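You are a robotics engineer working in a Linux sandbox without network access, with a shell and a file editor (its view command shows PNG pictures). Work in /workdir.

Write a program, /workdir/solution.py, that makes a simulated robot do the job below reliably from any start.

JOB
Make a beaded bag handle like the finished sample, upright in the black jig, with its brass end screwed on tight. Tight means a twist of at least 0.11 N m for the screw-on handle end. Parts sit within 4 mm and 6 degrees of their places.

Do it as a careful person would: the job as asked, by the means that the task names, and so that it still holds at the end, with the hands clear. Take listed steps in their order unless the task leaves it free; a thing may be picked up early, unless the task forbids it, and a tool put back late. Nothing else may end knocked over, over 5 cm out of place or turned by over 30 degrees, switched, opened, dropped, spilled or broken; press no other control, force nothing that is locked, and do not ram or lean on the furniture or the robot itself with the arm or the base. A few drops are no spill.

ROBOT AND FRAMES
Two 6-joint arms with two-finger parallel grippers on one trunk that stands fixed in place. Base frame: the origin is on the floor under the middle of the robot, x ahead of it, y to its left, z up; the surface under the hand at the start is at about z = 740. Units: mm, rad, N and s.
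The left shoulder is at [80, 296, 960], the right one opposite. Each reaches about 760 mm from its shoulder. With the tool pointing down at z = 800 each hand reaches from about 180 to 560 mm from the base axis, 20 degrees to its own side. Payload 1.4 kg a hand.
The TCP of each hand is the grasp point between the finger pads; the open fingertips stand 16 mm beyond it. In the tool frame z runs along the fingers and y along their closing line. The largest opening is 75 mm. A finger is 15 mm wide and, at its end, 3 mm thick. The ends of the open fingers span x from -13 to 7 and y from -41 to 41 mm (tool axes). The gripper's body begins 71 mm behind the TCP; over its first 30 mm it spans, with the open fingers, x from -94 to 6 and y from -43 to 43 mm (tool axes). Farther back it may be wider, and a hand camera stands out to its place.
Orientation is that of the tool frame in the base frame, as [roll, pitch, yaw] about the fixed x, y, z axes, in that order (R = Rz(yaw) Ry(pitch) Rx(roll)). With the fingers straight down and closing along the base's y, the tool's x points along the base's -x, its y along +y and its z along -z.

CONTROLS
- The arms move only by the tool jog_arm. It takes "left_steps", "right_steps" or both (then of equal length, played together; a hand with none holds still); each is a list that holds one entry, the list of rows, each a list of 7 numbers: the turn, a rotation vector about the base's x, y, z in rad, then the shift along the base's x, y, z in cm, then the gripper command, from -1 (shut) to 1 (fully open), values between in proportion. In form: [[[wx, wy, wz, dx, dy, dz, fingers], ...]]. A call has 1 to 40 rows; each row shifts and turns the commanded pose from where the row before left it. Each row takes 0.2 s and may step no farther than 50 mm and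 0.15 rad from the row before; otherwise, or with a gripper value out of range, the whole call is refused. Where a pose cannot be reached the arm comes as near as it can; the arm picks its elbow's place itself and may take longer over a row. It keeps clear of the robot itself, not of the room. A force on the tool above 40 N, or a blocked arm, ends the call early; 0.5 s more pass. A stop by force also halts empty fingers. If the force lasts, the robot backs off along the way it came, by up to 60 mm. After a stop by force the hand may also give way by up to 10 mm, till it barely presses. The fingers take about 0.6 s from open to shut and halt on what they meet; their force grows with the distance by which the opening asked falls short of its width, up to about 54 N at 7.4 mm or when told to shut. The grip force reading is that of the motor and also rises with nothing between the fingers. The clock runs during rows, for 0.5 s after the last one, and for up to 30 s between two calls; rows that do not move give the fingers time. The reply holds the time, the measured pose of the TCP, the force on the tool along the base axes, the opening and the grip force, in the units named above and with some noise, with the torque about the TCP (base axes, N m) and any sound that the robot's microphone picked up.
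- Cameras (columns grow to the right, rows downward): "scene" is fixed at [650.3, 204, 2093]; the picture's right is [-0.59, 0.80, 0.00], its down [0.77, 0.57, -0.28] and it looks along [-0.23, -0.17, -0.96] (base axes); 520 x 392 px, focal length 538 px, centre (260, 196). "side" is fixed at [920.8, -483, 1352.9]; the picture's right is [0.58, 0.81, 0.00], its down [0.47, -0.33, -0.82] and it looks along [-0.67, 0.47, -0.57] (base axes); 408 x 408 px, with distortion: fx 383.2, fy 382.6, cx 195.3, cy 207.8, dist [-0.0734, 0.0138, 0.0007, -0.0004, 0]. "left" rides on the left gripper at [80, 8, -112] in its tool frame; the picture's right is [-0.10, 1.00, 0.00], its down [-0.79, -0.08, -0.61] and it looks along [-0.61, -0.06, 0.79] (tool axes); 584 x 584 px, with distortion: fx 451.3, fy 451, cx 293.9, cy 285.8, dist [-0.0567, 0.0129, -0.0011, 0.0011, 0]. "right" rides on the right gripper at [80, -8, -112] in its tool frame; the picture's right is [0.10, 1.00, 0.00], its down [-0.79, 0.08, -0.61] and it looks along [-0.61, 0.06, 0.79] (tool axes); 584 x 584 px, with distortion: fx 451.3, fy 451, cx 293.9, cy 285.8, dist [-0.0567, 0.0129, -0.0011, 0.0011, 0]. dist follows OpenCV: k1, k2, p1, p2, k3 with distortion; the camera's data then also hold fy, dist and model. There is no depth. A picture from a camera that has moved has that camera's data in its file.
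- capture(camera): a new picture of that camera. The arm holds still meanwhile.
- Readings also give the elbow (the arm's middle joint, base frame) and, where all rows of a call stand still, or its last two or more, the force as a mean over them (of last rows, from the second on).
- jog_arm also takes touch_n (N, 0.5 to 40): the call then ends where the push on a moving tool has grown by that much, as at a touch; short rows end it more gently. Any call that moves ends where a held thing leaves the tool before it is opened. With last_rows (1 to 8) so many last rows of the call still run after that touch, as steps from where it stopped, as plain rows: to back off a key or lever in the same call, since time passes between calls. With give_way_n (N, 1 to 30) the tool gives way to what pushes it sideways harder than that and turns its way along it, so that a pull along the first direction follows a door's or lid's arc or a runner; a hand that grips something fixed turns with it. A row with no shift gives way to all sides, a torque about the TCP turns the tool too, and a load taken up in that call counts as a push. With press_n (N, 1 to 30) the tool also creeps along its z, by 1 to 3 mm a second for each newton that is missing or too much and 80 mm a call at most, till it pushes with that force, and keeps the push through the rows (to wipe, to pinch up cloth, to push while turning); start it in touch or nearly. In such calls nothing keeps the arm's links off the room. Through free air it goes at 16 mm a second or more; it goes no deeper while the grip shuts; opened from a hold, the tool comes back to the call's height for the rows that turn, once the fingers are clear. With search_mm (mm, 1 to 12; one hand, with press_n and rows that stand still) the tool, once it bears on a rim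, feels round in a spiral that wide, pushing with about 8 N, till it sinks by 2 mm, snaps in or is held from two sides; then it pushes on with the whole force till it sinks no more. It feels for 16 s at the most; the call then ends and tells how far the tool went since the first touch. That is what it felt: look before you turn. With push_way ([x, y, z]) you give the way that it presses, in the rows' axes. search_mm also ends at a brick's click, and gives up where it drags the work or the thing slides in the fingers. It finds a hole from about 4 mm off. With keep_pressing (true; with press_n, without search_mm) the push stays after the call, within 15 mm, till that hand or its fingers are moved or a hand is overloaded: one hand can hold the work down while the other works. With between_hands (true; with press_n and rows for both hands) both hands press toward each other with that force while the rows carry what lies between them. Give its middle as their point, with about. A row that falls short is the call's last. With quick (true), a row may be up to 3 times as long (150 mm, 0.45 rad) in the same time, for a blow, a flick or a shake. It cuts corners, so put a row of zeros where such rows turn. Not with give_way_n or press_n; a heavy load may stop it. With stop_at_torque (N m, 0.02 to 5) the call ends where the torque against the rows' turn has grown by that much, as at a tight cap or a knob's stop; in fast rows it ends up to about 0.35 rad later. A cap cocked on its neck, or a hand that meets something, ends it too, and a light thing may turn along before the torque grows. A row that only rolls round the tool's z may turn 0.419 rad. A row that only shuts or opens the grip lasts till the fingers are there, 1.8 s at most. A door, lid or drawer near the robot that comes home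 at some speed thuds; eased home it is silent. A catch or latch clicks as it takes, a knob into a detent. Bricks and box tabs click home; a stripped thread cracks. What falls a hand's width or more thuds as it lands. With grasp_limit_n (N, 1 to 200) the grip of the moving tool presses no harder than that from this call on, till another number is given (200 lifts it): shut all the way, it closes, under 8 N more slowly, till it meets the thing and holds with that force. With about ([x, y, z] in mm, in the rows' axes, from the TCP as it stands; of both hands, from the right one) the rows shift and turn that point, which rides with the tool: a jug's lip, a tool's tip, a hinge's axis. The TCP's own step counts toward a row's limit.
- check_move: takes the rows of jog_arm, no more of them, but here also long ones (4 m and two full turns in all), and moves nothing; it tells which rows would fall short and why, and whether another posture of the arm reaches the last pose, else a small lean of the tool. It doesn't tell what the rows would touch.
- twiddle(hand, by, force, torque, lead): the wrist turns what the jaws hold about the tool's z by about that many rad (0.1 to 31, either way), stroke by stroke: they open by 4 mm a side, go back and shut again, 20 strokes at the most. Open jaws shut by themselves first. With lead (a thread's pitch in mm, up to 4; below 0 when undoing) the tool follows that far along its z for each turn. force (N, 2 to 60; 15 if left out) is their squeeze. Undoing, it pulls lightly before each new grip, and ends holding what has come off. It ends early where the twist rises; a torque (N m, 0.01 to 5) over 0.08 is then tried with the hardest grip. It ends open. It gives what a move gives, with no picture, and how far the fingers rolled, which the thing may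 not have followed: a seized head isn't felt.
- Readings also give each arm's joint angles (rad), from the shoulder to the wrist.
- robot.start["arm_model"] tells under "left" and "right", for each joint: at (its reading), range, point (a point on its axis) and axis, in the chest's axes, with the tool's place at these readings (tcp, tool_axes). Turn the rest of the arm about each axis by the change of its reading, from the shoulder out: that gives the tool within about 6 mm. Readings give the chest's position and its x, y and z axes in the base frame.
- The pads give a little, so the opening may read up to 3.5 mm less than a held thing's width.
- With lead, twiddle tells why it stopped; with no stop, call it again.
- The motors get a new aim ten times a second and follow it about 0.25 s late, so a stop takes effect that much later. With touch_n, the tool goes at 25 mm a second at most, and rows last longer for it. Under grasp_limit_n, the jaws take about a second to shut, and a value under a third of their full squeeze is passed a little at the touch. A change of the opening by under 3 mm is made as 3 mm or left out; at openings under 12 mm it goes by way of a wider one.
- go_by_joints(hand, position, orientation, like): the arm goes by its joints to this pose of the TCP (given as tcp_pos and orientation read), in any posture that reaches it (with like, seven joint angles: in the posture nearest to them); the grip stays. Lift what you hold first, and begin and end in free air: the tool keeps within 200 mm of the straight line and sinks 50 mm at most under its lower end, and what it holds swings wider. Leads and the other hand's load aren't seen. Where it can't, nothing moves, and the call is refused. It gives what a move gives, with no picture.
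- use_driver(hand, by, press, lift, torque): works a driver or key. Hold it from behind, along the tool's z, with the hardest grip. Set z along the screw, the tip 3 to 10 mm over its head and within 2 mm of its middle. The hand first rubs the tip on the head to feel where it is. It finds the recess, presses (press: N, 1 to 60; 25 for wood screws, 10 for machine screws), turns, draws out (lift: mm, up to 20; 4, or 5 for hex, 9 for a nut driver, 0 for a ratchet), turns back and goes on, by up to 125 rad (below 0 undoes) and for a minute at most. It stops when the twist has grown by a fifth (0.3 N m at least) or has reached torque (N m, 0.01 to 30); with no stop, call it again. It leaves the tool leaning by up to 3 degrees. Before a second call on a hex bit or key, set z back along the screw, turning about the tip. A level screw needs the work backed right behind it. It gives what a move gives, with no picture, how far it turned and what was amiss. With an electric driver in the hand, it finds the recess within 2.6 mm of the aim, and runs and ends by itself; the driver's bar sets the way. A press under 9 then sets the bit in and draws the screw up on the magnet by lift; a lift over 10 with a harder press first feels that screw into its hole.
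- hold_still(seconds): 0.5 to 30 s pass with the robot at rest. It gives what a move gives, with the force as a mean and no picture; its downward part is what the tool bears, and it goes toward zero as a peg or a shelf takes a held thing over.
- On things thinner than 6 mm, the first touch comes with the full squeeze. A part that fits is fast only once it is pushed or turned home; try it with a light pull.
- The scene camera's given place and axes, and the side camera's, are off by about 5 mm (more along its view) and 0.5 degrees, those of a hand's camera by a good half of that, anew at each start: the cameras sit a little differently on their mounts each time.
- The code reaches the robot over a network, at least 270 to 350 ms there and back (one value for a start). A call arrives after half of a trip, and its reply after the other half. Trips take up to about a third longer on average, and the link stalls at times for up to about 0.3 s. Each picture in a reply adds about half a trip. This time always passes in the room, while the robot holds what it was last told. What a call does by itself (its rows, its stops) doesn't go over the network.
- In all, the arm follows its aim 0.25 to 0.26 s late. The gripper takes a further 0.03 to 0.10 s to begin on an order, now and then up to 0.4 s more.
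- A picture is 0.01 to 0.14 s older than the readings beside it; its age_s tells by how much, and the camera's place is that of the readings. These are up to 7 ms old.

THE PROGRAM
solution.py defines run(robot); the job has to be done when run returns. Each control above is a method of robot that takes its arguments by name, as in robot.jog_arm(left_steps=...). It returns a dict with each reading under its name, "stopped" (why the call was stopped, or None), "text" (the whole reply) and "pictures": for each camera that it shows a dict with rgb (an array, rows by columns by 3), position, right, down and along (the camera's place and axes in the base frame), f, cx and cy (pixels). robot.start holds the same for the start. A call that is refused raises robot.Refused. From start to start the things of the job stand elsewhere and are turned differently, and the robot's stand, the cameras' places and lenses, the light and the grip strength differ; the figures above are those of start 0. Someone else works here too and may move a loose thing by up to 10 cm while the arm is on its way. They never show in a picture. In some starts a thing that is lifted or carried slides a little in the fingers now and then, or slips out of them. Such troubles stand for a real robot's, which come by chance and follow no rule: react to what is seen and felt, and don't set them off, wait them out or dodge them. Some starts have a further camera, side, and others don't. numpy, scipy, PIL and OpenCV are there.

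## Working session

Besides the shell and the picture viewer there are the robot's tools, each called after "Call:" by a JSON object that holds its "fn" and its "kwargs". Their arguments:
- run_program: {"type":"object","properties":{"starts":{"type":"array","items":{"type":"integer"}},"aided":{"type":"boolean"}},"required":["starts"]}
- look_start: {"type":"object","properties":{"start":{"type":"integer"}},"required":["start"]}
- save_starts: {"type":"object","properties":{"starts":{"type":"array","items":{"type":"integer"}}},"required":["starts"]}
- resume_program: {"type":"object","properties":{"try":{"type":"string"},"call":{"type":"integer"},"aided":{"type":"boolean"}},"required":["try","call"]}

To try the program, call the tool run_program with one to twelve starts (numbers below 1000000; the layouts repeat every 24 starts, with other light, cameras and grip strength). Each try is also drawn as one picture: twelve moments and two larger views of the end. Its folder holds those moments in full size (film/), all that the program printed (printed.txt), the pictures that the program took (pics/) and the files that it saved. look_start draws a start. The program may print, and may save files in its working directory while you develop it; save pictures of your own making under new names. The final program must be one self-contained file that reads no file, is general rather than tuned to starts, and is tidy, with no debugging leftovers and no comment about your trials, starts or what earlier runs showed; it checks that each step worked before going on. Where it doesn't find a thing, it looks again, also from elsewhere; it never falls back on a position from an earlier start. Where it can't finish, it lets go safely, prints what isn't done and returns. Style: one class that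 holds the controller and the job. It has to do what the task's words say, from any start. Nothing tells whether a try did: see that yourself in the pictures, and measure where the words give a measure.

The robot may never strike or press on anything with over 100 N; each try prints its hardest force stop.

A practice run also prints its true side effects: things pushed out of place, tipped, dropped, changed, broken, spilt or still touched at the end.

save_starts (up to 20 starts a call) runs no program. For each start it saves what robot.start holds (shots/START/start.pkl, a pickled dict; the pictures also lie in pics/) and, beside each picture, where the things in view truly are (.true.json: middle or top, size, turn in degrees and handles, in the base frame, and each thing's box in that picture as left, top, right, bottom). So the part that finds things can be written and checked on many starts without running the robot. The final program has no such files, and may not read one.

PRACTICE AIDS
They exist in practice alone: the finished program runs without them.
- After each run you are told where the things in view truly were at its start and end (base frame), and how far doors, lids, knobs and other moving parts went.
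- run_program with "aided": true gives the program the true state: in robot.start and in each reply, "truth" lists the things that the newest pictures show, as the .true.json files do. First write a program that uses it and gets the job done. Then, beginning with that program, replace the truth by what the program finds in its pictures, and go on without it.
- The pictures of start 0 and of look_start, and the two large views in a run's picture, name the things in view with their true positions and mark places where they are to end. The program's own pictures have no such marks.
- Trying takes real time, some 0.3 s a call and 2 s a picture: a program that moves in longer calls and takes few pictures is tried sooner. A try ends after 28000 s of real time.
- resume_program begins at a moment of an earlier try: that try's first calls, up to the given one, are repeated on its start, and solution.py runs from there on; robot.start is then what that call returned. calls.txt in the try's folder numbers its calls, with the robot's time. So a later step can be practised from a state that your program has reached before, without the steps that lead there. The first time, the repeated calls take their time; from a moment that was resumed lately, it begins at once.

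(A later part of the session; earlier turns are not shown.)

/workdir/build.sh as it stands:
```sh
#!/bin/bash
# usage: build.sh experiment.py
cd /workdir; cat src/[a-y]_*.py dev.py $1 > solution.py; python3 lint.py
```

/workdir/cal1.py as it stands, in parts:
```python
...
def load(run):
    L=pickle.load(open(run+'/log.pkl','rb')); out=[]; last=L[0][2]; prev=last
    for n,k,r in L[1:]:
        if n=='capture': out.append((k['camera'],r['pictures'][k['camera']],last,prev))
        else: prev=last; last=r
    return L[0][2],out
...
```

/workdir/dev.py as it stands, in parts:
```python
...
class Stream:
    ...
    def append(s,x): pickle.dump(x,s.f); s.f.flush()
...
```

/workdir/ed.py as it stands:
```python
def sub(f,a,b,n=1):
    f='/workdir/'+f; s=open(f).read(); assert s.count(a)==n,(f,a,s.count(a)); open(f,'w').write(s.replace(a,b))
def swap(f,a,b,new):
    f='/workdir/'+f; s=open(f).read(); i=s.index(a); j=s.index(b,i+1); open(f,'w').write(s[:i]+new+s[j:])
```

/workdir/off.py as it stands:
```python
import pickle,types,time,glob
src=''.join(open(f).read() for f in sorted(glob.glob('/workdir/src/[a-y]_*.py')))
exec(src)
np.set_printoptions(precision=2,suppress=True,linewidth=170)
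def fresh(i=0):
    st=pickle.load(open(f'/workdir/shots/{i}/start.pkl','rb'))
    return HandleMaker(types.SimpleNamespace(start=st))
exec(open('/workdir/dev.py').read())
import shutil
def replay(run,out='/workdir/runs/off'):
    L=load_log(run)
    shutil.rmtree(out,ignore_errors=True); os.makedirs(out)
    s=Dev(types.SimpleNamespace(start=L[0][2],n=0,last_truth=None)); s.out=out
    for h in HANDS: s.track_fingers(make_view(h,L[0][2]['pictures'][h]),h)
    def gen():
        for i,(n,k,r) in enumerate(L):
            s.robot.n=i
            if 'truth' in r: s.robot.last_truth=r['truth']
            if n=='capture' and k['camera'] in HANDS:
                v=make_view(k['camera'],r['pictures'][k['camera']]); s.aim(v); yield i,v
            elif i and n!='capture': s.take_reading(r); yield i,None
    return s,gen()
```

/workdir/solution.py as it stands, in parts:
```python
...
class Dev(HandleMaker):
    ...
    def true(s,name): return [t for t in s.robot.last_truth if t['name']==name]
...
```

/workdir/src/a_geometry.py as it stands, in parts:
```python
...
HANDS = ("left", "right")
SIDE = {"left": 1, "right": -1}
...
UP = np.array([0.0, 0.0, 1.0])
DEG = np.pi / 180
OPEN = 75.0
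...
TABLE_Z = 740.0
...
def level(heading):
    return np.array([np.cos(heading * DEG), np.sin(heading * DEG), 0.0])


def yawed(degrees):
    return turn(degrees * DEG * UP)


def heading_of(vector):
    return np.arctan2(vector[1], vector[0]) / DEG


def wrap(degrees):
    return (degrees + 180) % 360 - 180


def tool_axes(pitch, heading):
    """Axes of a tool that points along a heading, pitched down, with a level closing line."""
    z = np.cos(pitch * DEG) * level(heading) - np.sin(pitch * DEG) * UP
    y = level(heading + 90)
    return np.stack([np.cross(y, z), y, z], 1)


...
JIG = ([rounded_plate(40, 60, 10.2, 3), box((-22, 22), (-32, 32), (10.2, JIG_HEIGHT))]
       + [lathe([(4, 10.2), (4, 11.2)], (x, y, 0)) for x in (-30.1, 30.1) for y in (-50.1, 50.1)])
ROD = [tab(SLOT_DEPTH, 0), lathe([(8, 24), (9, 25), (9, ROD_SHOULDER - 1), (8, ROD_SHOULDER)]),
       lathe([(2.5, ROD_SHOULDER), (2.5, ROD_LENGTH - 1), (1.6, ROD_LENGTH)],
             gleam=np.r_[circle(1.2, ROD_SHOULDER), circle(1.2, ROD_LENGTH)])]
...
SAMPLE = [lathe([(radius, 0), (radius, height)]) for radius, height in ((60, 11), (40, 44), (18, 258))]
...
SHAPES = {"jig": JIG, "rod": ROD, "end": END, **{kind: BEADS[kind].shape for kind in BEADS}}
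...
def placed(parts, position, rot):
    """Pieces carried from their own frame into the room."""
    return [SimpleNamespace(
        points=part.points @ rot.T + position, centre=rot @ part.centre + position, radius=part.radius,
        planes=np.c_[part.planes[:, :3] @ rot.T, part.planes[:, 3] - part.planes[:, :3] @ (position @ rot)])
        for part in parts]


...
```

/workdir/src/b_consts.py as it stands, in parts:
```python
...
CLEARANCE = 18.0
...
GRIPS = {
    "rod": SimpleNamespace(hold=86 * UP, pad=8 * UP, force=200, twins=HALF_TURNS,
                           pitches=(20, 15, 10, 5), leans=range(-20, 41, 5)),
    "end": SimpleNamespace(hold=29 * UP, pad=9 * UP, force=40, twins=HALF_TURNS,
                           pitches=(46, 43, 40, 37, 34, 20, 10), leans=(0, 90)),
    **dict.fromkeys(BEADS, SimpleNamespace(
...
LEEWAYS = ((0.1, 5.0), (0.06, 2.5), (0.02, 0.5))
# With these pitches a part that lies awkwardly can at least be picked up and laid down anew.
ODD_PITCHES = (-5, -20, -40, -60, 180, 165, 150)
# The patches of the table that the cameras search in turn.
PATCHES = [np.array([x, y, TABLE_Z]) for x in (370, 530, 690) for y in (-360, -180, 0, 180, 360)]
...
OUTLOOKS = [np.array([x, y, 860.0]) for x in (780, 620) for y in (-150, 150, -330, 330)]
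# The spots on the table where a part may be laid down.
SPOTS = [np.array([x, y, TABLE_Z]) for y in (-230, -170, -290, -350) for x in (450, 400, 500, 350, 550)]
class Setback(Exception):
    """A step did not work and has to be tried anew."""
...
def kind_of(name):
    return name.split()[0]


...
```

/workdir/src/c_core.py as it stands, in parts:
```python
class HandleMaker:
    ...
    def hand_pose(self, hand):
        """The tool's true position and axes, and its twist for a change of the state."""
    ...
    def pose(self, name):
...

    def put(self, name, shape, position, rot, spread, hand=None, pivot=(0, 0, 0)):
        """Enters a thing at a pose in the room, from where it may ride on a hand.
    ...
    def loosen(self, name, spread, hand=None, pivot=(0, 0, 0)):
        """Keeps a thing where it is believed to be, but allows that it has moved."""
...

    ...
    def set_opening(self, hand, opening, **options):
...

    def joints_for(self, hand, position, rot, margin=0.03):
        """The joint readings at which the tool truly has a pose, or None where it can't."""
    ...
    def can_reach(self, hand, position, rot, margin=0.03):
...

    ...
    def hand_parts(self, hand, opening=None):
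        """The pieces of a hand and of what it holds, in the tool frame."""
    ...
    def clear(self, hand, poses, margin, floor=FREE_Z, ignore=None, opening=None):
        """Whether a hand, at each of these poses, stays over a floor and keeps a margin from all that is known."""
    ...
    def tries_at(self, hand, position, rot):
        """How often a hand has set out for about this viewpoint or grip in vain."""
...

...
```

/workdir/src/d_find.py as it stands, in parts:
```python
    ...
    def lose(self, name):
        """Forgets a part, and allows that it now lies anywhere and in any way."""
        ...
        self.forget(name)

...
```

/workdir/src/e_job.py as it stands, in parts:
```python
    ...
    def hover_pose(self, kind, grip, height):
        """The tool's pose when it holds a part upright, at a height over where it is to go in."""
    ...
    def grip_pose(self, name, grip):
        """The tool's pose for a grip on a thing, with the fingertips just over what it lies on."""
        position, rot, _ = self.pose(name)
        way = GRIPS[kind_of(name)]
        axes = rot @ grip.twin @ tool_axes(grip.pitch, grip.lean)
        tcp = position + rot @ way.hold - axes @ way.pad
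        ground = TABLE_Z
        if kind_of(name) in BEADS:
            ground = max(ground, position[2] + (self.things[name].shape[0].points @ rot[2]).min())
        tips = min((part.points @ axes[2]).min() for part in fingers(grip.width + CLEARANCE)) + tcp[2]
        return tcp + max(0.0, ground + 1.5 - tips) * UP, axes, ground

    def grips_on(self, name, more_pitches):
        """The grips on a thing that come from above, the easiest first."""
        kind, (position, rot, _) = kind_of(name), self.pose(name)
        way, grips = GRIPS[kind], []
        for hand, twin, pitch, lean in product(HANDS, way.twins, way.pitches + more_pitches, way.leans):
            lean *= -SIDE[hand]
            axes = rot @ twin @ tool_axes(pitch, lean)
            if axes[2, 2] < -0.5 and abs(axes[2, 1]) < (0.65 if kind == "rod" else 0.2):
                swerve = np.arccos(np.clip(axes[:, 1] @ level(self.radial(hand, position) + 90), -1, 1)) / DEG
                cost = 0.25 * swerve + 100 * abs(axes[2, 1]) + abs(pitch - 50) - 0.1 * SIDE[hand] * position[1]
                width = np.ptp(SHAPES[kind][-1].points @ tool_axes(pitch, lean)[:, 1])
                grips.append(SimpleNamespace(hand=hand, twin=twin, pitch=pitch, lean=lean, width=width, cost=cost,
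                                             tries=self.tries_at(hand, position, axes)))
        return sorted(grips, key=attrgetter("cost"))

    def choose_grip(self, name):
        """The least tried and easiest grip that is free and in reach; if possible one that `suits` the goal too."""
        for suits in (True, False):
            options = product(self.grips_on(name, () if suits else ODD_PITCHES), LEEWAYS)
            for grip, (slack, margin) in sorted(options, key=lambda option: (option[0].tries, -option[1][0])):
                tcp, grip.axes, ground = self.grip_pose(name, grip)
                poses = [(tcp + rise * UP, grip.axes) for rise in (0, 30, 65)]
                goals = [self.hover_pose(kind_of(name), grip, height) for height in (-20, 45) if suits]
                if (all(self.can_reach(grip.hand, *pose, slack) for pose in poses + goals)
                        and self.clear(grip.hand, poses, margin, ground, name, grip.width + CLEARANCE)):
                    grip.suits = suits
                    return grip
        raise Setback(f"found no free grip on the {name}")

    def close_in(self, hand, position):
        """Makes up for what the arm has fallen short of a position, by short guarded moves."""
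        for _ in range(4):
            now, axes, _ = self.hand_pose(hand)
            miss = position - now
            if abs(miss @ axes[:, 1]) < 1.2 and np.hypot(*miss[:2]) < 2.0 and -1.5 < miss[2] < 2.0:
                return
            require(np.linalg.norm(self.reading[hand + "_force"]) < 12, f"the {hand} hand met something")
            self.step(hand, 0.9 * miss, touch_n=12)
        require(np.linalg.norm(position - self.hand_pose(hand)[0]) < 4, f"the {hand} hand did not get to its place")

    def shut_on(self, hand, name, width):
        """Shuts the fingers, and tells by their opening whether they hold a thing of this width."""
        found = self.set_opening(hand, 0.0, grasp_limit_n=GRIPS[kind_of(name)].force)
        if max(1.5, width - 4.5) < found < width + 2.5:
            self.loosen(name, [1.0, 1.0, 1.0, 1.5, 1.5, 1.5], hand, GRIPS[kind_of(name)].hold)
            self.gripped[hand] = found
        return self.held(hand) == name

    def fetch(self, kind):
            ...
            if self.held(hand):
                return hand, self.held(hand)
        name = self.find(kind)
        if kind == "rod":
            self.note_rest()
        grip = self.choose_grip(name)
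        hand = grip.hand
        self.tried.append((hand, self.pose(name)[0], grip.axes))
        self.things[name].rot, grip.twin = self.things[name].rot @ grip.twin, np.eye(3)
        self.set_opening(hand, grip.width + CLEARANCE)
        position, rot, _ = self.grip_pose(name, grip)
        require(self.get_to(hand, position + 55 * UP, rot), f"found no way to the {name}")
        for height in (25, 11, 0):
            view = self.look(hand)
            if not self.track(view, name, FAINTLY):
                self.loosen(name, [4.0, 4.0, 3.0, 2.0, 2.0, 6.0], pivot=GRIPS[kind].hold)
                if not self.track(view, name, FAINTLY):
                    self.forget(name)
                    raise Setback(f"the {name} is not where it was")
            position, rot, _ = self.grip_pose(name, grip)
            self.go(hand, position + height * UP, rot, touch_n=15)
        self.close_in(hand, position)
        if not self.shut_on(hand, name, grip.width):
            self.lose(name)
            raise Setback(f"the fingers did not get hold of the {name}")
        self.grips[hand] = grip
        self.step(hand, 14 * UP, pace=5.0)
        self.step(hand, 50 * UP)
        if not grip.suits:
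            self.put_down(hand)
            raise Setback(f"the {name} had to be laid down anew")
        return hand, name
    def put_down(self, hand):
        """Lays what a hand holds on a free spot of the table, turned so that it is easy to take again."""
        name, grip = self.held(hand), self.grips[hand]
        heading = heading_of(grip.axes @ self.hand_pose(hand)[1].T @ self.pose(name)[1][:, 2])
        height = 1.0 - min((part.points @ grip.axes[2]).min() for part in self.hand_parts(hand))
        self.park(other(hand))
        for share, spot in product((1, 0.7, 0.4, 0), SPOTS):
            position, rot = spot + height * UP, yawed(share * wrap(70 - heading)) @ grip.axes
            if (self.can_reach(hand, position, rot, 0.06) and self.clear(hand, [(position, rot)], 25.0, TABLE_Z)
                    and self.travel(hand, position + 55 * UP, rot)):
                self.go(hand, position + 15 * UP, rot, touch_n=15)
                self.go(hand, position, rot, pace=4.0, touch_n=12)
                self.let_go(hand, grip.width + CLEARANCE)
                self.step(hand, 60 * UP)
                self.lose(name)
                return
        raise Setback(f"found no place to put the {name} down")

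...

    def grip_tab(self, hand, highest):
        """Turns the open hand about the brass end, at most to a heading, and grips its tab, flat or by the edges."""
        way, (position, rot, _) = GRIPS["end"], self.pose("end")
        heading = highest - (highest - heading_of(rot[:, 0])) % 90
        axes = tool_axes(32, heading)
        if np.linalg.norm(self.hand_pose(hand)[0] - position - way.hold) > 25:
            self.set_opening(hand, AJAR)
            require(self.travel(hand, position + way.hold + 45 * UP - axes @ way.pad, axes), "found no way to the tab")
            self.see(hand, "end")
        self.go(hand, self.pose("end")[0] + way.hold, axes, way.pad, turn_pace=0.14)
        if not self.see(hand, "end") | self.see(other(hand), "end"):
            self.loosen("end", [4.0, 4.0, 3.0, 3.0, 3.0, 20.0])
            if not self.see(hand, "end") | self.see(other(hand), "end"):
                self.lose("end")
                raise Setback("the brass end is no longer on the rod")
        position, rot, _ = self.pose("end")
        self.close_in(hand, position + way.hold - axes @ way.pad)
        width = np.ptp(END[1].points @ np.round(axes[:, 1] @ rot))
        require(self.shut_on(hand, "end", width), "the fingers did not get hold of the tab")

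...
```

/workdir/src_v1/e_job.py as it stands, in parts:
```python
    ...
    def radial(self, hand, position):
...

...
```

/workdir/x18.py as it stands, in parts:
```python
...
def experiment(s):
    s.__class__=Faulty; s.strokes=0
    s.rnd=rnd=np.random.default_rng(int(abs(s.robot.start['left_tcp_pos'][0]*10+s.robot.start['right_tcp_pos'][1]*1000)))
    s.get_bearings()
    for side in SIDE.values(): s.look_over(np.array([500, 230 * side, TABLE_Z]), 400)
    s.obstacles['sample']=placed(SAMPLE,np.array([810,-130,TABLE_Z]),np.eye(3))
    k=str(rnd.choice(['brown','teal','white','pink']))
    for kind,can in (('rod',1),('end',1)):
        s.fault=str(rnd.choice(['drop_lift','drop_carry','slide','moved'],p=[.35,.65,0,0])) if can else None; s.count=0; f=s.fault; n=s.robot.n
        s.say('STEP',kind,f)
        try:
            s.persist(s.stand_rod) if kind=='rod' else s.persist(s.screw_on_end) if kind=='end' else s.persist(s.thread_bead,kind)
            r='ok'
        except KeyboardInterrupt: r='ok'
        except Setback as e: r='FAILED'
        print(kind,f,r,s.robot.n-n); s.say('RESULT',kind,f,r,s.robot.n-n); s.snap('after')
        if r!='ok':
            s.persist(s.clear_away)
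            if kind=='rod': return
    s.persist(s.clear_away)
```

```bash
cd /workdir; cat > /tmp/e1.py <<'EOF'
import sys; sys.path.insert(0,'/workdir')
from ed import *
f='src/e_job.py'
sub(f,'''        way = GRIPS[kind_of(name)]
        axes = rot @ grip.twin @ tool_axes(grip.pitch, grip.lean)
        tcp = position + rot @ way.hold - axes @ way.pad
''','''        axes = rot @ grip.twin @ tool_axes(grip.pitch, grip.lean)
        tcp = position + rot @ grip.hold - axes @ GRIPS[kind_of(name)].pad
''')
swap(f,'    def grips_on(self','    def close_in(','''    def grips_on(self, name, more_pitches):
        """The grips on a thing that come from above, the easiest first."""
        kind, (position, rot, _) = kind_of(name), self.pose(name)
        way, grips = GRIPS[kind], []
        for hand, twin, pitch, lean in product(HANDS, way.twins, way.pitches + more_pitches, way.leans):
            lean *= -SIDE[hand]
            axes = rot @ twin @ tool_axes(pitch, lean)
            if axes[2, 2] < -0.5 and abs(axes[2, 1]) < (0.65 if kind == "rod" else 0.2):
                swerve = np.arccos(np.clip(axes[:, 1] @ level(self.radial(hand, position) + 90), -1, 1)) / DEG
                cost = 0.25 * swerve + 100 * abs(axes[2, 1]) + abs(pitch - 50) - 0.1 * SIDE[hand] * position[1]
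                width = np.ptp(SHAPES[kind][-1].points @ tool_axes(pitch, lean)[:, 1])
                grips.append(SimpleNamespace(hand=hand, hold=way.hold, twin=twin, pitch=pitch, lean=lean, width=width,
                                             cost=cost, tries=self.tries_at(hand, position, axes)))
        return sorted(grips, key=attrgetter("cost"))

    def rough_grips_on(self, name):
        """The grips that reach out from a shoulder to the middle of a small thing, however that lies."""
        position, rot, _ = self.pose(name)
        points, grips = np.concatenate([part.points for part in self.things[name].shape]), []
        for pitch, swerve, hand in product(ROUGH_PITCHES, (0, 20, -20), HANDS):
            heading = self.radial(hand, position) + swerve
            width = np.ptp(points @ (level(heading + 90) @ rot))
            grips.append(SimpleNamespace(hand=hand, hold=(points.min(0) + points.max(0)) / 2, twin=rot.T, pitch=pitch,
                                         lean=heading, width=width,
                                         tries=self.tries_at(hand, position, tool_axes(pitch, heading))))
        return [grip for grip in grips if grip.width + CLEARANCE < OPEN]

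    def choose_grip(self, name):
        """The least tried and easiest grip that is free and in reach; if possible one that `suits` the goal too."""
        for suits in (True, False):
            grips = self.grips_on(name, ()) if suits else self.grips_on(name, ODD_PITCHES) + self.rough_grips_on(name)
            for grip, (slack, margin) in sorted(product(grips, LEEWAYS), key=lambda pair: (pair[0].tries, -pair[1][0])):
                tcp, grip.axes, ground = self.grip_pose(name, grip)
                poses = [(tcp + rise * UP, grip.axes) for rise in (0, 30, 65)]
                goals = [self.hover_pose(kind_of(name), grip, height) for height in (-20, 45) if suits]
                if (all(self.can_reach(grip.hand, *pose, slack) for pose in poses + goals)
                        and self.clear(grip.hand, poses, margin, ground, name, grip.width + CLEARANCE)):
                    grip.suits = suits
                    return grip
        raise Setback(f"found no free grip on the {name}")

''')
sub(f,'''    def shut_on(self, hand, name, width):
        """Shuts the fingers, and tells by their opening whether they hold a thing of this width."""
        found = self.set_opening(hand, 0.0, grasp_limit_n=GRIPS[kind_of(name)].force)
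        if max(1.5, width - 4.5) < found < width + 2.5:''','''    def shut_on(self, hand, name, width, give=4.5):
        """Shuts the fingers, and tells by their opening whether they hold a thing of this width, or that much less."""
        found = self.set_opening(hand, 0.0, grasp_limit_n=GRIPS[kind_of(name)].force)
        if max(1.5, width - give) < found < width + 2.5:''')
sub(f,'''        self.things[name].rot, grip.twin = self.things[name].rot @ grip.twin, np.eye(3)
''','''        if grip.suits:
            self.things[name].rot, grip.twin = self.things[name].rot @ grip.twin, np.eye(3)
''')
sub(f,'''        if not self.shut_on(hand, name, grip.width):
            self.lose(name)''','''        if not self.shut_on(hand, name, grip.width, 4.5 if grip.suits else grip.width):
            self.lose(name)''')
sub('src/b_consts.py','''# With these pitches a part that lies awkwardly can at least be picked up and laid down anew.
ODD_PITCHES = (-5, -20, -40, -60, 180, 165, 150)
''','''# With these pitches, against the part or else in the room, one that lies awkwardly can at least be laid down anew.
ODD_PITCHES = (-5, -20, -40, -60, 180, 165, 150)
ROUGH_PITCHES = (60, 50, 45, 41)
''')
EOF
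python3 /tmp/e1.py
cat > q7.py <<'EOF'
exec(open('off.py').read())
s=fresh(0); s.put('jig',JIG,[550,0,740.],np.eye(3),[1]*6); s.fixed.add('jig')
s.obstacles['sample']=placed(SAMPLE,np.array([810,-130,TABLE_Z]),np.eye(3))
park={h:s.joints_for(h,np.array([330.0,300.0*SIDE[h],1000.0]),tool_axes(70,0)) for h in HANDS}
s.joints.update(park)
s.put('rod',ROD,[550,0,752.],np.eye(3),[1]*6); s.fixed.add('rod')
def spot(name,g):
    hand=g.hand; tcp,ax,_=s.grip_pose(name,g); s.joints[hand]=s.joints_for(hand,tcp,ax); s.loosen(name,[1]*6,hand)
    s.reading=dict(s.reading); s.reading[hand+'_width']=g.width
    heading = heading_of(g.axes @ s.hand_pose(hand)[1].T @ s.pose(name)[1][:, 2])
    height = 1.0 - min((part.points @ g.axes[2]).min() for part in s.hand_parts(hand))
    r='N'
    for share, sp in product((1, 0.7, 0.4, 0), SPOTS):
        position, rot = sp + height * UP, yawed(share * wrap(70 - heading)) @ g.axes
        if s.can_reach(hand, position, rot, 0.06) and s.clear(hand, [(position, rot)], 25.0, TABLE_Z) and s.can_reach(hand,position+55*UP,rot): r=''; break
    s.joints.update(park); s.reading[hand+'_width']=75
    return r
for kind,slope,z,xys in (('end',15,752.3,((696,-83),(650,-200),(720,-280),(640,60),(740,20),(600,-100),(300,-150))),('teal',0,752,((700,200),(660,60),(600,400),(300,250),(500,250)))):
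  for xy in xys:
    o=''; t0=time.time()
    for heading in range(25,360,45):
        R=tool_axes(slope,heading); s.put(kind,SHAPES[kind],np.r_[xy,z],R,[1]*6)
        try:
            g=s.choose_grip(kind); o+=' %s%d%s'%(g.hand[0],g.pitch,'' if g.suits else '?' if hasattr(g,'cost') else 'R')
            if not g.suits: o+=spot(kind,g)
        except Setback: o+=' X'
        o+=' |'
    print(kind,xy,o,'%.0fs'%(time.time()-t0),flush=True); del s.things[kind]
EOF
timeout 560 python3 q7.py
```

```text
end (696, -83)  r41R | r41R | r45R | r45R | r150? | r45R | r45R | r41R | 8s
end (650, -200)  r-60? | r60R | r60R | r150? | r150? | r20 | r60R | r-60? | 5s
end (720, -280)  r41R | r45R | r50R | r150? | r150? | r50R | r45R | r41R | 7s
end (640, 60)  l50R | l50R | l150? | l165? | l50R | l50R | l50R | l-60? | 9s
end (740, 20)  X | X | X | X | X | X | X | X | 16s
end (600, -100)  r-60? | r60R | l50R | r165? | r150? | r150? | r60R | r-60? | 8s
end (300, -150)  r10 | r20 | r10 | l60R | l-40?N | r20 | r20 | r20 | 3s
teal (700, 200)  l-40? | l50R | l50R | l-40? | l-40? | l50R | l50R | l-40? | 36s
teal (660, 60)  l50R | l50R | l-40? | l-40? | l50R | l50R | l-40? | l-40? | 35s
teal (600, 400)  l-20?N | l35 | l35 | l-20? | l-20? | l35 | l35 | l-20? | 14s
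teal (300, 250)  l35 | l35 | l35 | l35 | l35 | l35 | l35 | l35 | 1s
teal (500, 250)  l5 | l35 | l35 | l5 | l5 | l35 | l35 | l5 | 2s
```

```bash
cd /workdir; cat > /tmp/e2.py <<'EOF'
import sys; sys.path.insert(0,'/workdir')
from ed import *
f='src/e_job.py'
sub(f,'''        for share, spot in product((1, 0.7, 0.4, 0), SPOTS):
            position, rot = spot + height * UP, yawed''','''        for side, share, spot in product((1, -1), (1, 0.7, 0.4, 0), SPOTS):
            position, rot = spot * [1, side, 1] + height * UP, yawed''')
sub('src/b_consts.py','# The spots on the table where a part may be laid down.','# The spots on the table where a part may be laid down, or else their mirror images.')
EOF
python3 /tmp/e2.py
python3 - <<'EOF'
import json,glob
for i in range(24):
    f=sorted(glob.glob(f'/workdir/shots/{i}/pics/*scene*.true.json'))[0]
    d=json.load(open(f))
    items=d if isinstance(d,list) else d.get('things',d)
    for t in items:
        if 'screw' in t['name'] or 'end' in t['name']:
            print(i,t['name'],t.get('middle') or t.get('top'),end=' | ')
    print()
EOF
sed -e 's/s.get_bearings()/s.get_bearings(cycle((0,)))/' -e "s/(('rod',1),('end',1))/(('rod',0),('end',1))/" -e 's/p=\[.35,.65,0,0\]/p=[.5,.5,0,0]/' x18.py > x21.py; ./build.sh x21.py; python3 -c "import ast;ast.parse(open('/workdir/solution.py').read())"
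```

```text
0 screw-on handle end None | 
1 screw-on handle end None | 
2 screw-on handle end None | 
3 screw-on handle end None | 
4 screw-on handle end None | 
5 screw-on handle end None | 
6 screw-on handle end None | 
7 screw-on handle end None | 
8 screw-on handle end None | 
9 screw-on handle end None | 
10 screw-on handle end None | 
11 screw-on handle end None | 
12 screw-on handle end None | 
13 screw-on handle end None | 
14 screw-on handle end None | 
15 screw-on handle end None | 
16 screw-on handle end None | 
17 screw-on handle end None | 
18 screw-on handle end None | 
19 screw-on handle end None | 
20 screw-on handle end None | 
21 screw-on handle end None | 
22 screw-on handle end None | 
23 screw-on handle end None | 
lint done
```

```bash
cd /workdir; python3 - <<'EOF'
import json,glob
for i in range(24):
    f=sorted(glob.glob(f'/workdir/shots/{i}/pics/*scene*.true.json'))[0]
    d=json.load(open(f))
    items=d if isinstance(d,list) else d.get('things',d)
    for t in items:
        if t['name']=='screw-on handle end':
            if i==0: print(t)
            k=[k for k in t if isinstance(t[k],list) and len(t[k])==3][0]
            print(i,[round(v) for v in t[k][:2]],end=' | ')
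EOF
```

```text
{'name': 'screw-on handle end', 'centre': [587.0, -98.0, 759.0], 'size': [24.0, 18.0, 39.0], 'yaw': -88.0, 'tilt': 0, 'foot_top_z': [740.0, 779.0], 'box': [178, 254, 188, 263]}
0 [587, -98] | 1 [623, -90] | 2 [534, -148] | 3 [617, -140] | 4 [497, -87] | 5 [692, -172] | 6 [544, -252] | 7 [685, -175] | 8 [695, -169] | 9 [509, -168] | 10 [592, -193] | 11 [654, -227] | 12 [513, -121] | 13 [647, -94] | 14 [553, -167] | 15 [660, -171] | 16 [684, -210] | 17 [660, -161] | 18 [562, -222] | 19 [662, -126] | 20 [484, -184] | 21 [567, -126] | 22 [530, -222] | 23 [733, -99] | 
```

Call:
{"fn": "run_program", "kwargs": {"starts": [23,5,7,8,16,19,15,13], "aided": true}}

```text
start 23: the program ran to its end; ended at 93 s after 38 calls; force stops 0; side effects: none; picture: runs/045_start23/film.png
truly, at the start (base frame, mm): handle rod middle [597.0, -324.0, 766.0], turned 144.0 degrees; small round bead middle [484.0, 246.0, 759.0], turned -124.0 degrees; drum bead middle [495.0, 371.0, 757.0], turned -124.0 degrees; round bead middle [503.0, 167.0, 760.0], turned -124.0 degrees; barrel bead middle [403.0, 234.0, 760.0], turned -124.0 degrees; large round bead middle [564.0, 259.0, 763.0], turned -124.0 degrees; barrel bead middle [545.0, 338.0, 760.0], turned -124.0 degrees; round bead middle [464.0, 325.0, 760.0], turned -124.0 degrees; drum bead middle [453.0, 200.0, 757.0], turned -124.0 degrees; small round bead middle [595.0, 305.0, 759.0], turned -124.0 degrees; screw-on handle end middle [733.0, -99.0, 759.0], turned -70.0 degrees; disc bead middle [434.0, 279.0, 755.0], turned -124.0 degrees; rod rest middle [600.0, -318.0, 755.0], turned -126.0 degrees; bicone bead middle [514.0, 292.0, 760.0], turned -124.0 degrees
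truly, at the end (base frame, mm): handle rod middle [597.0, -324.0, 766.0], turned 144.0 degrees; small round bead middle [484.0, 246.0, 759.0], turned -124.0 degrees; drum bead middle [495.0, 371.0, 757.0], turned -124.0 degrees; round bead middle [503.0, 167.0, 760.0], turned -124.0 degrees; barrel bead middle [403.0, 234.0, 760.0], turned -124.0 degrees; large round bead middle [564.0, 259.0, 763.0], turned -124.0 degrees; barrel bead middle [545.0, 338.0, 760.0], turned -124.0 degrees; round bead middle [464.0, 325.0, 760.0], turned -124.0 degrees; drum bead middle [453.0, 200.0, 757.0], turned -124.0 degrees; small round bead middle [595.0, 305.0, 759.0], turned -124.0 degrees; screw-on handle end middle [733.0, -99.0, 759.0], turned -70.0 degrees; rod rest middle [600.0, -318.0, 755.0], turned -126.0 degrees; disc bead middle [434.0, 279.0, 755.0], turned -124.0 degrees; sample sign middle [816.0, -280.0, 780.0], turned -90.0 degrees; bicone bead middle [514.0, 292.0, 760.0], turned -124.0 degrees; bead board middle [499.0, 269.0, 748.0], turned -124.0 degrees
TypeError: Faulty.shut_on() takes 4 positional arguments but 5 were given

start 5: the program ran to its end; ended at 94 s after 41 calls; force stops 0; side effects: none; picture: runs/045_start5/film.png
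truly, at the start (base frame, mm): handle rod middle [472.0, -183.0, 766.0], turned -165.0 degrees; small round bead middle [470.0, 173.0, 759.0], turned -73.0 degrees; drum bead middle [381.0, 261.0, 757.0], turned -73.0 degrees; round bead middle [543.0, 137.0, 760.0], turned -73.0 degrees; barrel bead middle [428.0, 103.0, 760.0], turned -73.0 degrees; large round bead middle [512.0, 243.0, 763.0], turned -73.0 degrees; barrel bead middle [439.0, 278.0, 760.0], turned -73.0 degrees; round bead middle [397.0, 208.0, 760.0], turned -73.0 degrees; drum bead middle [486.0, 120.0, 757.0], turned -73.0 degrees; small round bead middle [496.0, 295.0, 759.0], turned -73.0 degrees; screw-on handle end middle [692.0, -172.0, 759.0], turned -85.0 degrees; bicone bead middle [454.0, 226.0, 760.0], turned -73.0 degrees; disc bead middle [413.0, 156.0, 755.0], turned -73.0 degrees; bead board middle [462.0, 199.0, 748.0], turned -73.0 degrees; rod rest middle [470.0, -176.0, 755.0], turned -75.0 degrees
truly, at the end (base frame, mm): handle rod middle [472.0, -183.0, 766.0], turned -165.0 degrees; small round bead middle [470.0, 173.0, 759.0], turned -73.0 degrees; drum bead middle [381.0, 261.0, 757.0], turned -73.0 degrees; round bead middle [543.0, 137.0, 760.0], turned -73.0 degrees; barrel bead middle [428.0, 103.0, 760.0], turned -73.0 degrees; large round bead middle [512.0, 243.0, 763.0], turned -73.0 degrees; barrel bead middle [439.0, 278.0, 760.0], turned -73.0 degrees; round bead middle [397.0, 208.0, 760.0], turned -73.0 degrees; drum bead middle [486.0, 120.0, 757.0], turned -73.0 degrees; small round bead middle [496.0, 295.0, 759.0], turned -73.0 degrees; screw-on handle end middle [692.0, -172.0, 759.0], turned -85.0 degrees; rod rest middle [470.0, -176.0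, 755.0], turned -75.0 degrees; bicone bead middle [454.0, 226.0, 760.0], turned -73.0 degrees; disc bead middle [413.0, 156.0, 755.0], turned -73.0 degrees; bead board middle [462.0, 199.0, 748.0], turned -73.0 degrees; sample sign middle [816.0, -280.0, 780.0], turned -90.0 degrees
TypeError: Faulty.shut_on() takes 4 positional arguments but 5 were given

start 7: the program ran to its end; ended at 90 s after 38 calls; force stops 0; side effects: none; picture: runs/045_start7/film.png
truly, at the start (base frame, mm): handle rod middle [519.0, -248.0, 766.0], turned 168.0 degrees; small round bead middle [434.0, 189.0, 759.0], turned -87.0 degrees; drum bead middle [368.0, 296.0, 757.0], turned -87.0 degrees; round bead middle [496.0, 137.0, 760.0], turned -87.0 degrees; barrel bead middle [377.0, 131.0, 760.0], turned -87.0 degrees; large round bead middle [491.0, 247.0, 763.0], turned -87.0 degrees; barrel bead middle [428.0, 299.0, 760.0], turned -87.0 degrees; round bead middle [371.0, 241.0, 760.0], turned -87.0 degrees; drum bead middle [436.0, 134.0, 757.0], turned -87.0 degrees; small round bead middle [488.0, 302.0, 759.0], turned -87.0 degrees; screw-on handle end middle [685.0, -175.0, 759.0], turned -77.0 degrees; disc bead middle [374.0, 186.0, 755.0], turned -87.0 degrees; bicone bead middle [431.0, 244.0, 760.0], turned -87.0 degrees; bead board middle [432.0, 217.0, 748.0], turned -87.0 degrees; rod rest middle [521.0, -241.0, 755.0], turned -102.0 degrees
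truly, at the end (base frame, mm): handle rod middle [519.0, -248.0, 766.0], turned 168.0 degrees; small round bead middle [434.0, 189.0, 759.0], turned -87.0 degrees; drum bead middle [368.0, 296.0, 757.0], turned -87.0 degrees; round bead middle [496.0, 137.0, 760.0], turned -87.0 degrees; barrel bead middle [377.0, 131.0, 760.0], turned -87.0 degrees; large round bead middle [491.0, 247.0, 763.0], turned -87.0 degrees; barrel bead middle [428.0, 299.0, 760.0], turned -87.0 degrees; round bead middle [371.0, 241.0, 760.0], turned -87.0 degrees; drum bead middle [436.0, 134.0, 757.0], turned -87.0 degrees; small round bead middle [488.0, 302.0, 759.0], turned -87.0 degrees; screw-on handle end middle [685.0, -175.0, 759.0], turned -77.0 degrees; rod rest middle [521.0, -241.0, 755.0], turned -102.0 degrees; bicone bead middle [431.0, 244.0, 760.0], turned -87.0 degrees; disc bead middle [374.0, 186.0, 755.0], turned -87.0 degrees; bead board middle [432.0, 217.0, 748.0], turned -87.0 degrees; sample sign middle [816.0, -280.0, 780.0], turned -90.0 degrees
TypeError: Faulty.shut_on() takes 4 positional arguments but 5 were given

start 8: the program ran to its end; ended at 91 s after 38 calls; force stops 0; side effects: none; picture: runs/045_start8/film.png
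truly, at the start (base frame, mm): handle rod middle [430.0, -295.0, 766.0], turned -164.0 degrees; small round bead middle [535.0, 198.0, 759.0], turned -90.0 degrees; drum bead middle [475.0, 308.0, 757.0], turned -90.0 degrees; round bead middle [596.0, 143.0, 760.0], turned -90.0 degrees; barrel bead middle [476.0, 143.0, 760.0], turned -90.0 degrees; large round bead middle [595.0, 253.0, 763.0], turned -90.0 degrees; barrel bead middle [535.0, 308.0, 760.0], turned -90.0 degrees; round bead middle [475.0, 253.0, 760.0], turned -90.0 degrees; drum bead middle [536.0, 143.0, 757.0], turned -90.0 degrees; small round bead middle [595.0, 308.0, 759.0], turned -90.0 degrees; screw-on handle end middle [695.0, -169.0, 759.0], turned -113.0 degrees; rod rest middle [427.0, -288.0, 755.0], turned -74.0 degrees; disc bead middle [475.0, 198.0, 755.0], turned -90.0 degrees; bicone bead middle [535.0, 253.0, 760.0], turned -90.0 degrees; bead board middle [535.0, 225.0, 748.0], turned -90.0 degrees
truly, at the end (base frame, mm): handle rod middle [430.0, -295.0, 766.0], turned -164.0 degrees; small round bead middle [535.0, 198.0, 759.0], turned -90.0 degrees; drum bead middle [475.0, 308.0, 757.0], turned -90.0 degrees; round bead middle [596.0, 143.0, 760.0], turned -90.0 degrees; barrel bead middle [476.0, 143.0, 760.0], turned -90.0 degrees; large round bead middle [595.0, 253.0, 763.0], turned -90.0 degrees; barrel bead middle [535.0, 308.0, 760.0], turned -90.0 degrees; round bead middle [475.0, 253.0, 760.0], turned -90.0 degrees; drum bead middle [536.0, 143.0, 757.0], turned -90.0 degrees; small round bead middle [595.0, 308.0, 759.0], turned -90.0 degrees; screw-on handle end middle [695.0, -169.0, 759.0], turned -113.0 degrees; rod rest middle [427.0, -288.0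, 755.0], turned -74.0 degrees; disc bead middle [475.0, 198.0, 755.0], turned -90.0 degrees; bicone bead middle [535.0, 253.0, 760.0], turned -90.0 degrees; bead board middle [535.0, 225.0, 748.0], turned -90.0 degrees; sample sign middle [816.0, -280.0, 780.0], turned -90.0 degrees
TypeError: Faulty.shut_on() takes 4 positional arguments but 5 were given

start 16: the program ran to its end; ended at 90 s after 38 calls; force stops 0; side effects: none; picture: runs/045_start16/film.png
truly, at the start (base frame, mm): handle rod middle [515.0, -236.0, 766.0], turned 176.0 degrees; small round bead middle [478.0, 172.0, 759.0], turned -76.0 degrees; drum bead middle [393.0, 265.0, 757.0], turned -76.0 degrees; round bead middle [550.0, 134.0, 760.0], turned -76.0 degrees; barrel bead middle [433.0, 105.0, 760.0], turned -76.0 degrees; large round bead middle [523.0, 240.0, 763.0], turned -76.0 degrees; barrel bead middle [452.0, 279.0, 760.0], turned -76.0 degrees; round bead middle [407.0, 211.0, 760.0], turned -76.0 degrees; drum bead middle [491.0, 119.0, 757.0], turned -76.0 degrees; small round bead middle [510.0, 294.0, 759.0], turned -76.0 degrees; screw-on handle end middle [684.0, -210.0, 759.0], turned -125.0 degrees; bicone bead middle [465.0, 226.0, 760.0], turned -76.0 degrees; disc bead middle [420.0, 158.0, 755.0], turned -76.0 degrees; bead board middle [471.0, 199.0, 748.0], turned -76.0 degrees; rod rest middle [515.0, -229.0, 755.0], turned -94.0 degrees
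truly, at the end (base frame, mm): handle rod middle [515.0, -236.0, 766.0], turned 176.0 degrees; small round bead middle [478.0, 172.0, 759.0], turned -76.0 degrees; drum bead middle [393.0, 265.0, 757.0], turned -76.0 degrees; round bead middle [550.0, 134.0, 760.0], turned -76.0 degrees; barrel bead middle [433.0, 105.0, 760.0], turned -76.0 degrees; large round bead middle [523.0, 240.0, 763.0], turned -76.0 degrees; barrel bead middle [452.0, 279.0, 760.0], turned -76.0 degrees; round bead middle [407.0, 211.0, 760.0], turned -76.0 degrees; drum bead middle [491.0, 119.0, 757.0], turned -76.0 degrees; small round bead middle [510.0, 294.0, 759.0], turned -76.0 degrees; screw-on handle end middle [684.0, -210.0, 759.0], turned -125.0 degrees; rod rest middle [515.0, -229.0, 755.0], turned -94.0 degrees; bicone bead middle [465.0, 226.0, 760.0], turned -76.0 degrees; disc bead middle [420.0, 158.0, 755.0], turned -76.0 degrees; bead board middle [471.0, 199.0, 748.0], turned -76.0 degrees; sample sign middle [816.0, -280.0, 780.0], turned -90.0 degrees
TypeError: Faulty.shut_on() takes 4 positional arguments but 5 were given

start 19: the program ran to its end; ended at 93 s after 40 calls; force stops 0; side effects: none; picture: runs/045_start19/film.png
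truly, at the start (base frame, mm): handle rod middle [413.0, -289.0, 766.0], turned -140.0 degrees; small round bead middle [421.0, 213.0, 759.0], turned -115.0 degrees; drum bead middle [415.0, 338.0, 757.0], turned -115.0 degrees; round bead middle [452.0, 137.0, 760.0], turned -115.0 degrees; barrel bead middle [344.0, 189.0, 760.0], turned -115.0 degrees; large round bead middle [499.0, 237.0, 763.0], turned -115.0 degrees; barrel bead middle [469.0, 312.0, 760.0], turned -115.0 degrees; round bead middle [391.0, 288.0, 760.0], turned -115.0 degrees; drum bead middle [398.0, 163.0, 757.0], turned -115.0 degrees; small round bead middle [523.0, 286.0, 759.0], turned -115.0 degrees; screw-on handle end middle [662.0, -126.0, 759.0], turned -122.0 degrees; rod rest middle [408.0, -284.0, 755.0], turned -50.0 degrees; disc bead middle [367.0, 239.0, 755.0], turned -115.0 degrees; bicone bead middle [445.0, 263.0, 760.0], turned -115.0 degrees; bead board middle [433.0, 238.0, 748.0], turned -115.0 degrees
truly, at the end (base frame, mm): handle rod middle [413.0, -289.0, 766.0], turned -140.0 degrees; small round bead middle [421.0, 213.0, 759.0], turned -115.0 degrees; drum bead middle [415.0, 338.0, 757.0], turned -115.0 degrees; round bead middle [452.0, 137.0, 760.0], turned -115.0 degrees; barrel bead middle [344.0, 189.0, 760.0], turned -115.0 degrees; large round bead middle [499.0, 237.0, 763.0], turned -115.0 degrees; barrel bead middle [469.0, 312.0, 760.0], turned -115.0 degrees; round bead middle [391.0, 288.0, 760.0], turned -115.0 degrees; drum bead middle [398.0, 163.0, 757.0], turned -115.0 degrees; small round bead middle [523.0, 286.0, 759.0], turned -115.0 degrees; screw-on handle end middle [662.0, -126.0, 759.0], turned -122.0 degrees; rod rest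 middle [408.0, -284.0, 755.0], turned -50.0 degrees; disc bead middle [367.0, 239.0, 755.0], turned -115.0 degrees; bicone bead middle [445.0, 263.0, 760.0], turned -115.0 degrees; bead board middle [433.0, 238.0, 748.0], turned -115.0 degrees; sample sign middle [816.0, -280.0, 780.0], turned -90.0 degrees
TypeError: Faulty.shut_on() takes 4 positional arguments but 5 were given

start 15: the program ran to its end; ended at 90 s after 38 calls; force stops 0; side effects: none; picture: runs/045_start15/film.png
truly, at the start (base frame, mm): handle rod middle [467.0, -249.0, 766.0], turned 160.0 degrees; small round bead middle [442.0, 208.0, 759.0], turned -112.0 degrees; drum bead middle [427.0, 332.0, 757.0], turned -112.0 degrees; round bead middle [478.0, 134.0, 760.0], turned -112.0 degrees; barrel bead middle [366.0, 179.0, 760.0], turned -112.0 degrees; large round bead middle [518.0, 237.0, 763.0], turned -112.0 degrees; barrel bead middle [483.0, 310.0, 760.0], turned -112.0 degrees; round bead middle [407.0, 281.0, 760.0], turned -112.0 degrees; drum bead middle [422.0, 157.0, 757.0], turned -112.0 degrees; small round bead middle [538.0, 288.0, 759.0], turned -112.0 degrees; screw-on handle end middle [660.0, -171.0, 759.0], turned -80.0 degrees; disc bead middle [386.0, 230.0, 755.0], turned -112.0 degrees; bicone bead middle [462.0, 259.0, 760.0], turned -112.0 degrees; bead board middle [452.0, 233.0, 748.0], turned -112.0 degrees; rod rest middle [469.0, -242.0, 755.0], turned -110.0 degrees
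truly, at the end (base frame, mm): handle rod middle [467.0, -249.0, 766.0], turned 160.0 degrees; small round bead middle [442.0, 208.0, 759.0], turned -112.0 degrees; drum bead middle [427.0, 332.0, 757.0], turned -112.0 degrees; round bead middle [478.0, 134.0, 760.0], turned -112.0 degrees; barrel bead middle [366.0, 179.0, 760.0], turned -112.0 degrees; large round bead middle [518.0, 237.0, 763.0], turned -112.0 degrees; barrel bead middle [483.0, 310.0, 760.0], turned -112.0 degrees; round bead middle [407.0, 281.0, 760.0], turned -112.0 degrees; drum bead middle [422.0, 157.0, 757.0], turned -112.0 degrees; small round bead middle [538.0, 288.0, 759.0], turned -112.0 degrees; screw-on handle end middle [660.0, -171.0, 759.0], turned -80.0 degrees; rod rest middle [469.0, -242.0, 755.0], turned -110.0 degrees; disc bead middle [386.0, 230.0, 755.0], turned -112.0 degrees; bicone bead middle [462.0, 259.0, 760.0], turned -112.0 degrees; bead board middle [452.0, 233.0, 748.0], turned -112.0 degrees; sample sign middle [816.0, -280.0, 780.0], turned -90.0 degrees
TypeError: Faulty.shut_on() takes 4 positional arguments but 5 were given

start 13: the program ran to its end; ended at 89 s after 39 calls; force stops 0; side effects: none; picture: runs/045_start13/film.png
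truly, at the start (base frame, mm): handle rod middle [479.0, -195.0, 766.0], turned -163.0 degrees; small round bead middle [484.0, 220.0, 759.0], turned -81.0 degrees; drum bead middle [407.0, 319.0, 757.0], turned -81.0 degrees; round bead middle [552.0, 176.0, 760.0], turned -81.0 degrees; barrel bead middle [434.0, 156.0, 760.0], turned -81.0 degrees; large round bead middle [534.0, 284.0, 763.0], turned -81.0 degrees; barrel bead middle [466.0, 328.0, 760.0], turned -81.0 degrees; round bead middle [416.0, 264.0, 760.0], turned -81.0 degrees; drum bead middle [493.0, 166.0, 757.0], turned -81.0 degrees; small round bead middle [525.0, 338.0, 759.0], turned -81.0 degrees; screw-on handle end middle [647.0, -94.0, 759.0], turned -65.0 degrees; rod rest middle [476.0, -188.0, 755.0], turned -73.0 degrees; bicone bead middle [475.0, 274.0, 760.0], turned -81.0 degrees; disc bead middle [425.0, 210.0, 755.0], turned -81.0 degrees; bead board middle [480.0, 247.0, 748.0], turned -81.0 degrees
truly, at the end (base frame, mm): handle rod middle [479.0, -195.0, 766.0], turned -163.0 degrees; small round bead middle [484.0, 220.0, 759.0], turned -81.0 degrees; drum bead middle [407.0, 319.0, 757.0], turned -81.0 degrees; round bead middle [552.0, 176.0, 760.0], turned -81.0 degrees; barrel bead middle [434.0, 156.0, 760.0], turned -81.0 degrees; large round bead middle [534.0, 284.0, 763.0], turned -81.0 degrees; barrel bead middle [466.0, 328.0, 760.0], turned -81.0 degrees; round bead middle [416.0, 264.0, 760.0], turned -81.0 degrees; drum bead middle [493.0, 166.0, 757.0], turned -81.0 degrees; small round bead middle [525.0, 338.0, 759.0], turned -81.0 degrees; screw-on handle end middle [647.0, -94.0, 759.0], turned -65.0 degrees; rod rest middle [476.0, -188.0, 755.0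], turned -73.0 degrees; disc bead middle [425.0, 210.0, 755.0], turned -81.0 degrees; bicone bead middle [475.0, 274.0, 760.0], turned -81.0 degrees; bead board middle [480.0, 247.0, 748.0], turned -81.0 degrees; sample sign middle [816.0, -280.0, 780.0], turned -90.0 degrees
TypeError: Faulty.shut_on() takes 4 positional arguments but 5 were given
```

```bash
cd /workdir; grep -n "def " dev.py | cut -c1-110; python3 - <<'EOF'
from ed import *
swap('x21.py',"    def shut_on(","    def grip_tab(","")
EOF
cat x21.py | sed -n 10,20p; ./build.sh x21.py
```

```text
7:    def __init__(s): s.f=open('log.stream','wb')
8:    def append(s,x): pickle.dump(x,s.f); s.f.flush()
9:def load_log(run):
18:    def __init__(s,robot): s._r=robot; s.start=robot.start; s.Refused=robot.Refused; s.log=Stream(); s.log.
19:    def __getattr__(s,name):
20:        def f(**k):
27:    def say(s,*a):
29:    def true(s,name): return [t for t in s.robot.last_truth if t['name']==name]
30:    def report(s,e):
32:    def thread_bead(s,kind):
35:    def screw_on_end(s):
38:    def snap(s,tag):
41:    def fetch(s,kind):
43:    def choose_grip(s,name):
45:    def gauge(s,name,target,slide):
54:    def track(s,view,name,need=0.5):
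69:    def has_its_colour(s,view,name):
73:    def look_over(s,*a):
75:    def adopt(s,name,o):
77:    def try_guess(s,*a):
79:    def forget(s,name):
81:    def persist(s,*a):
84:    def read_handle(s,*a):
86:    def jog(s,hand,steps,**o):
90:    def checkpoint(s,name):
92:def run(robot):
                return super().follow(hand,[s.joints[hand]]+path[k+1:],**o)
        return super().follow(hand,path,**o)
    def grip_tab(s,hand,highest):
        s.strokes+=1
        if s.strokes>3: s.back_off(hand); raise KeyboardInterrupt
        return super().grip_tab(hand,highest)
def experiment(s):
    s.__class__=Faulty; s.strokes=0
    s.rnd=rnd=np.random.default_rng(int(abs(s.robot.start['left_tcp_pos'][0]*10+s.robot.start['right_tcp_pos'][1]*1000)))
    s.get_bearings(cycle((0,)))
    for side in SIDE.values(): s.look_over(np.array([500, 230 * side, TABLE_Z]), 400)
lint done
```

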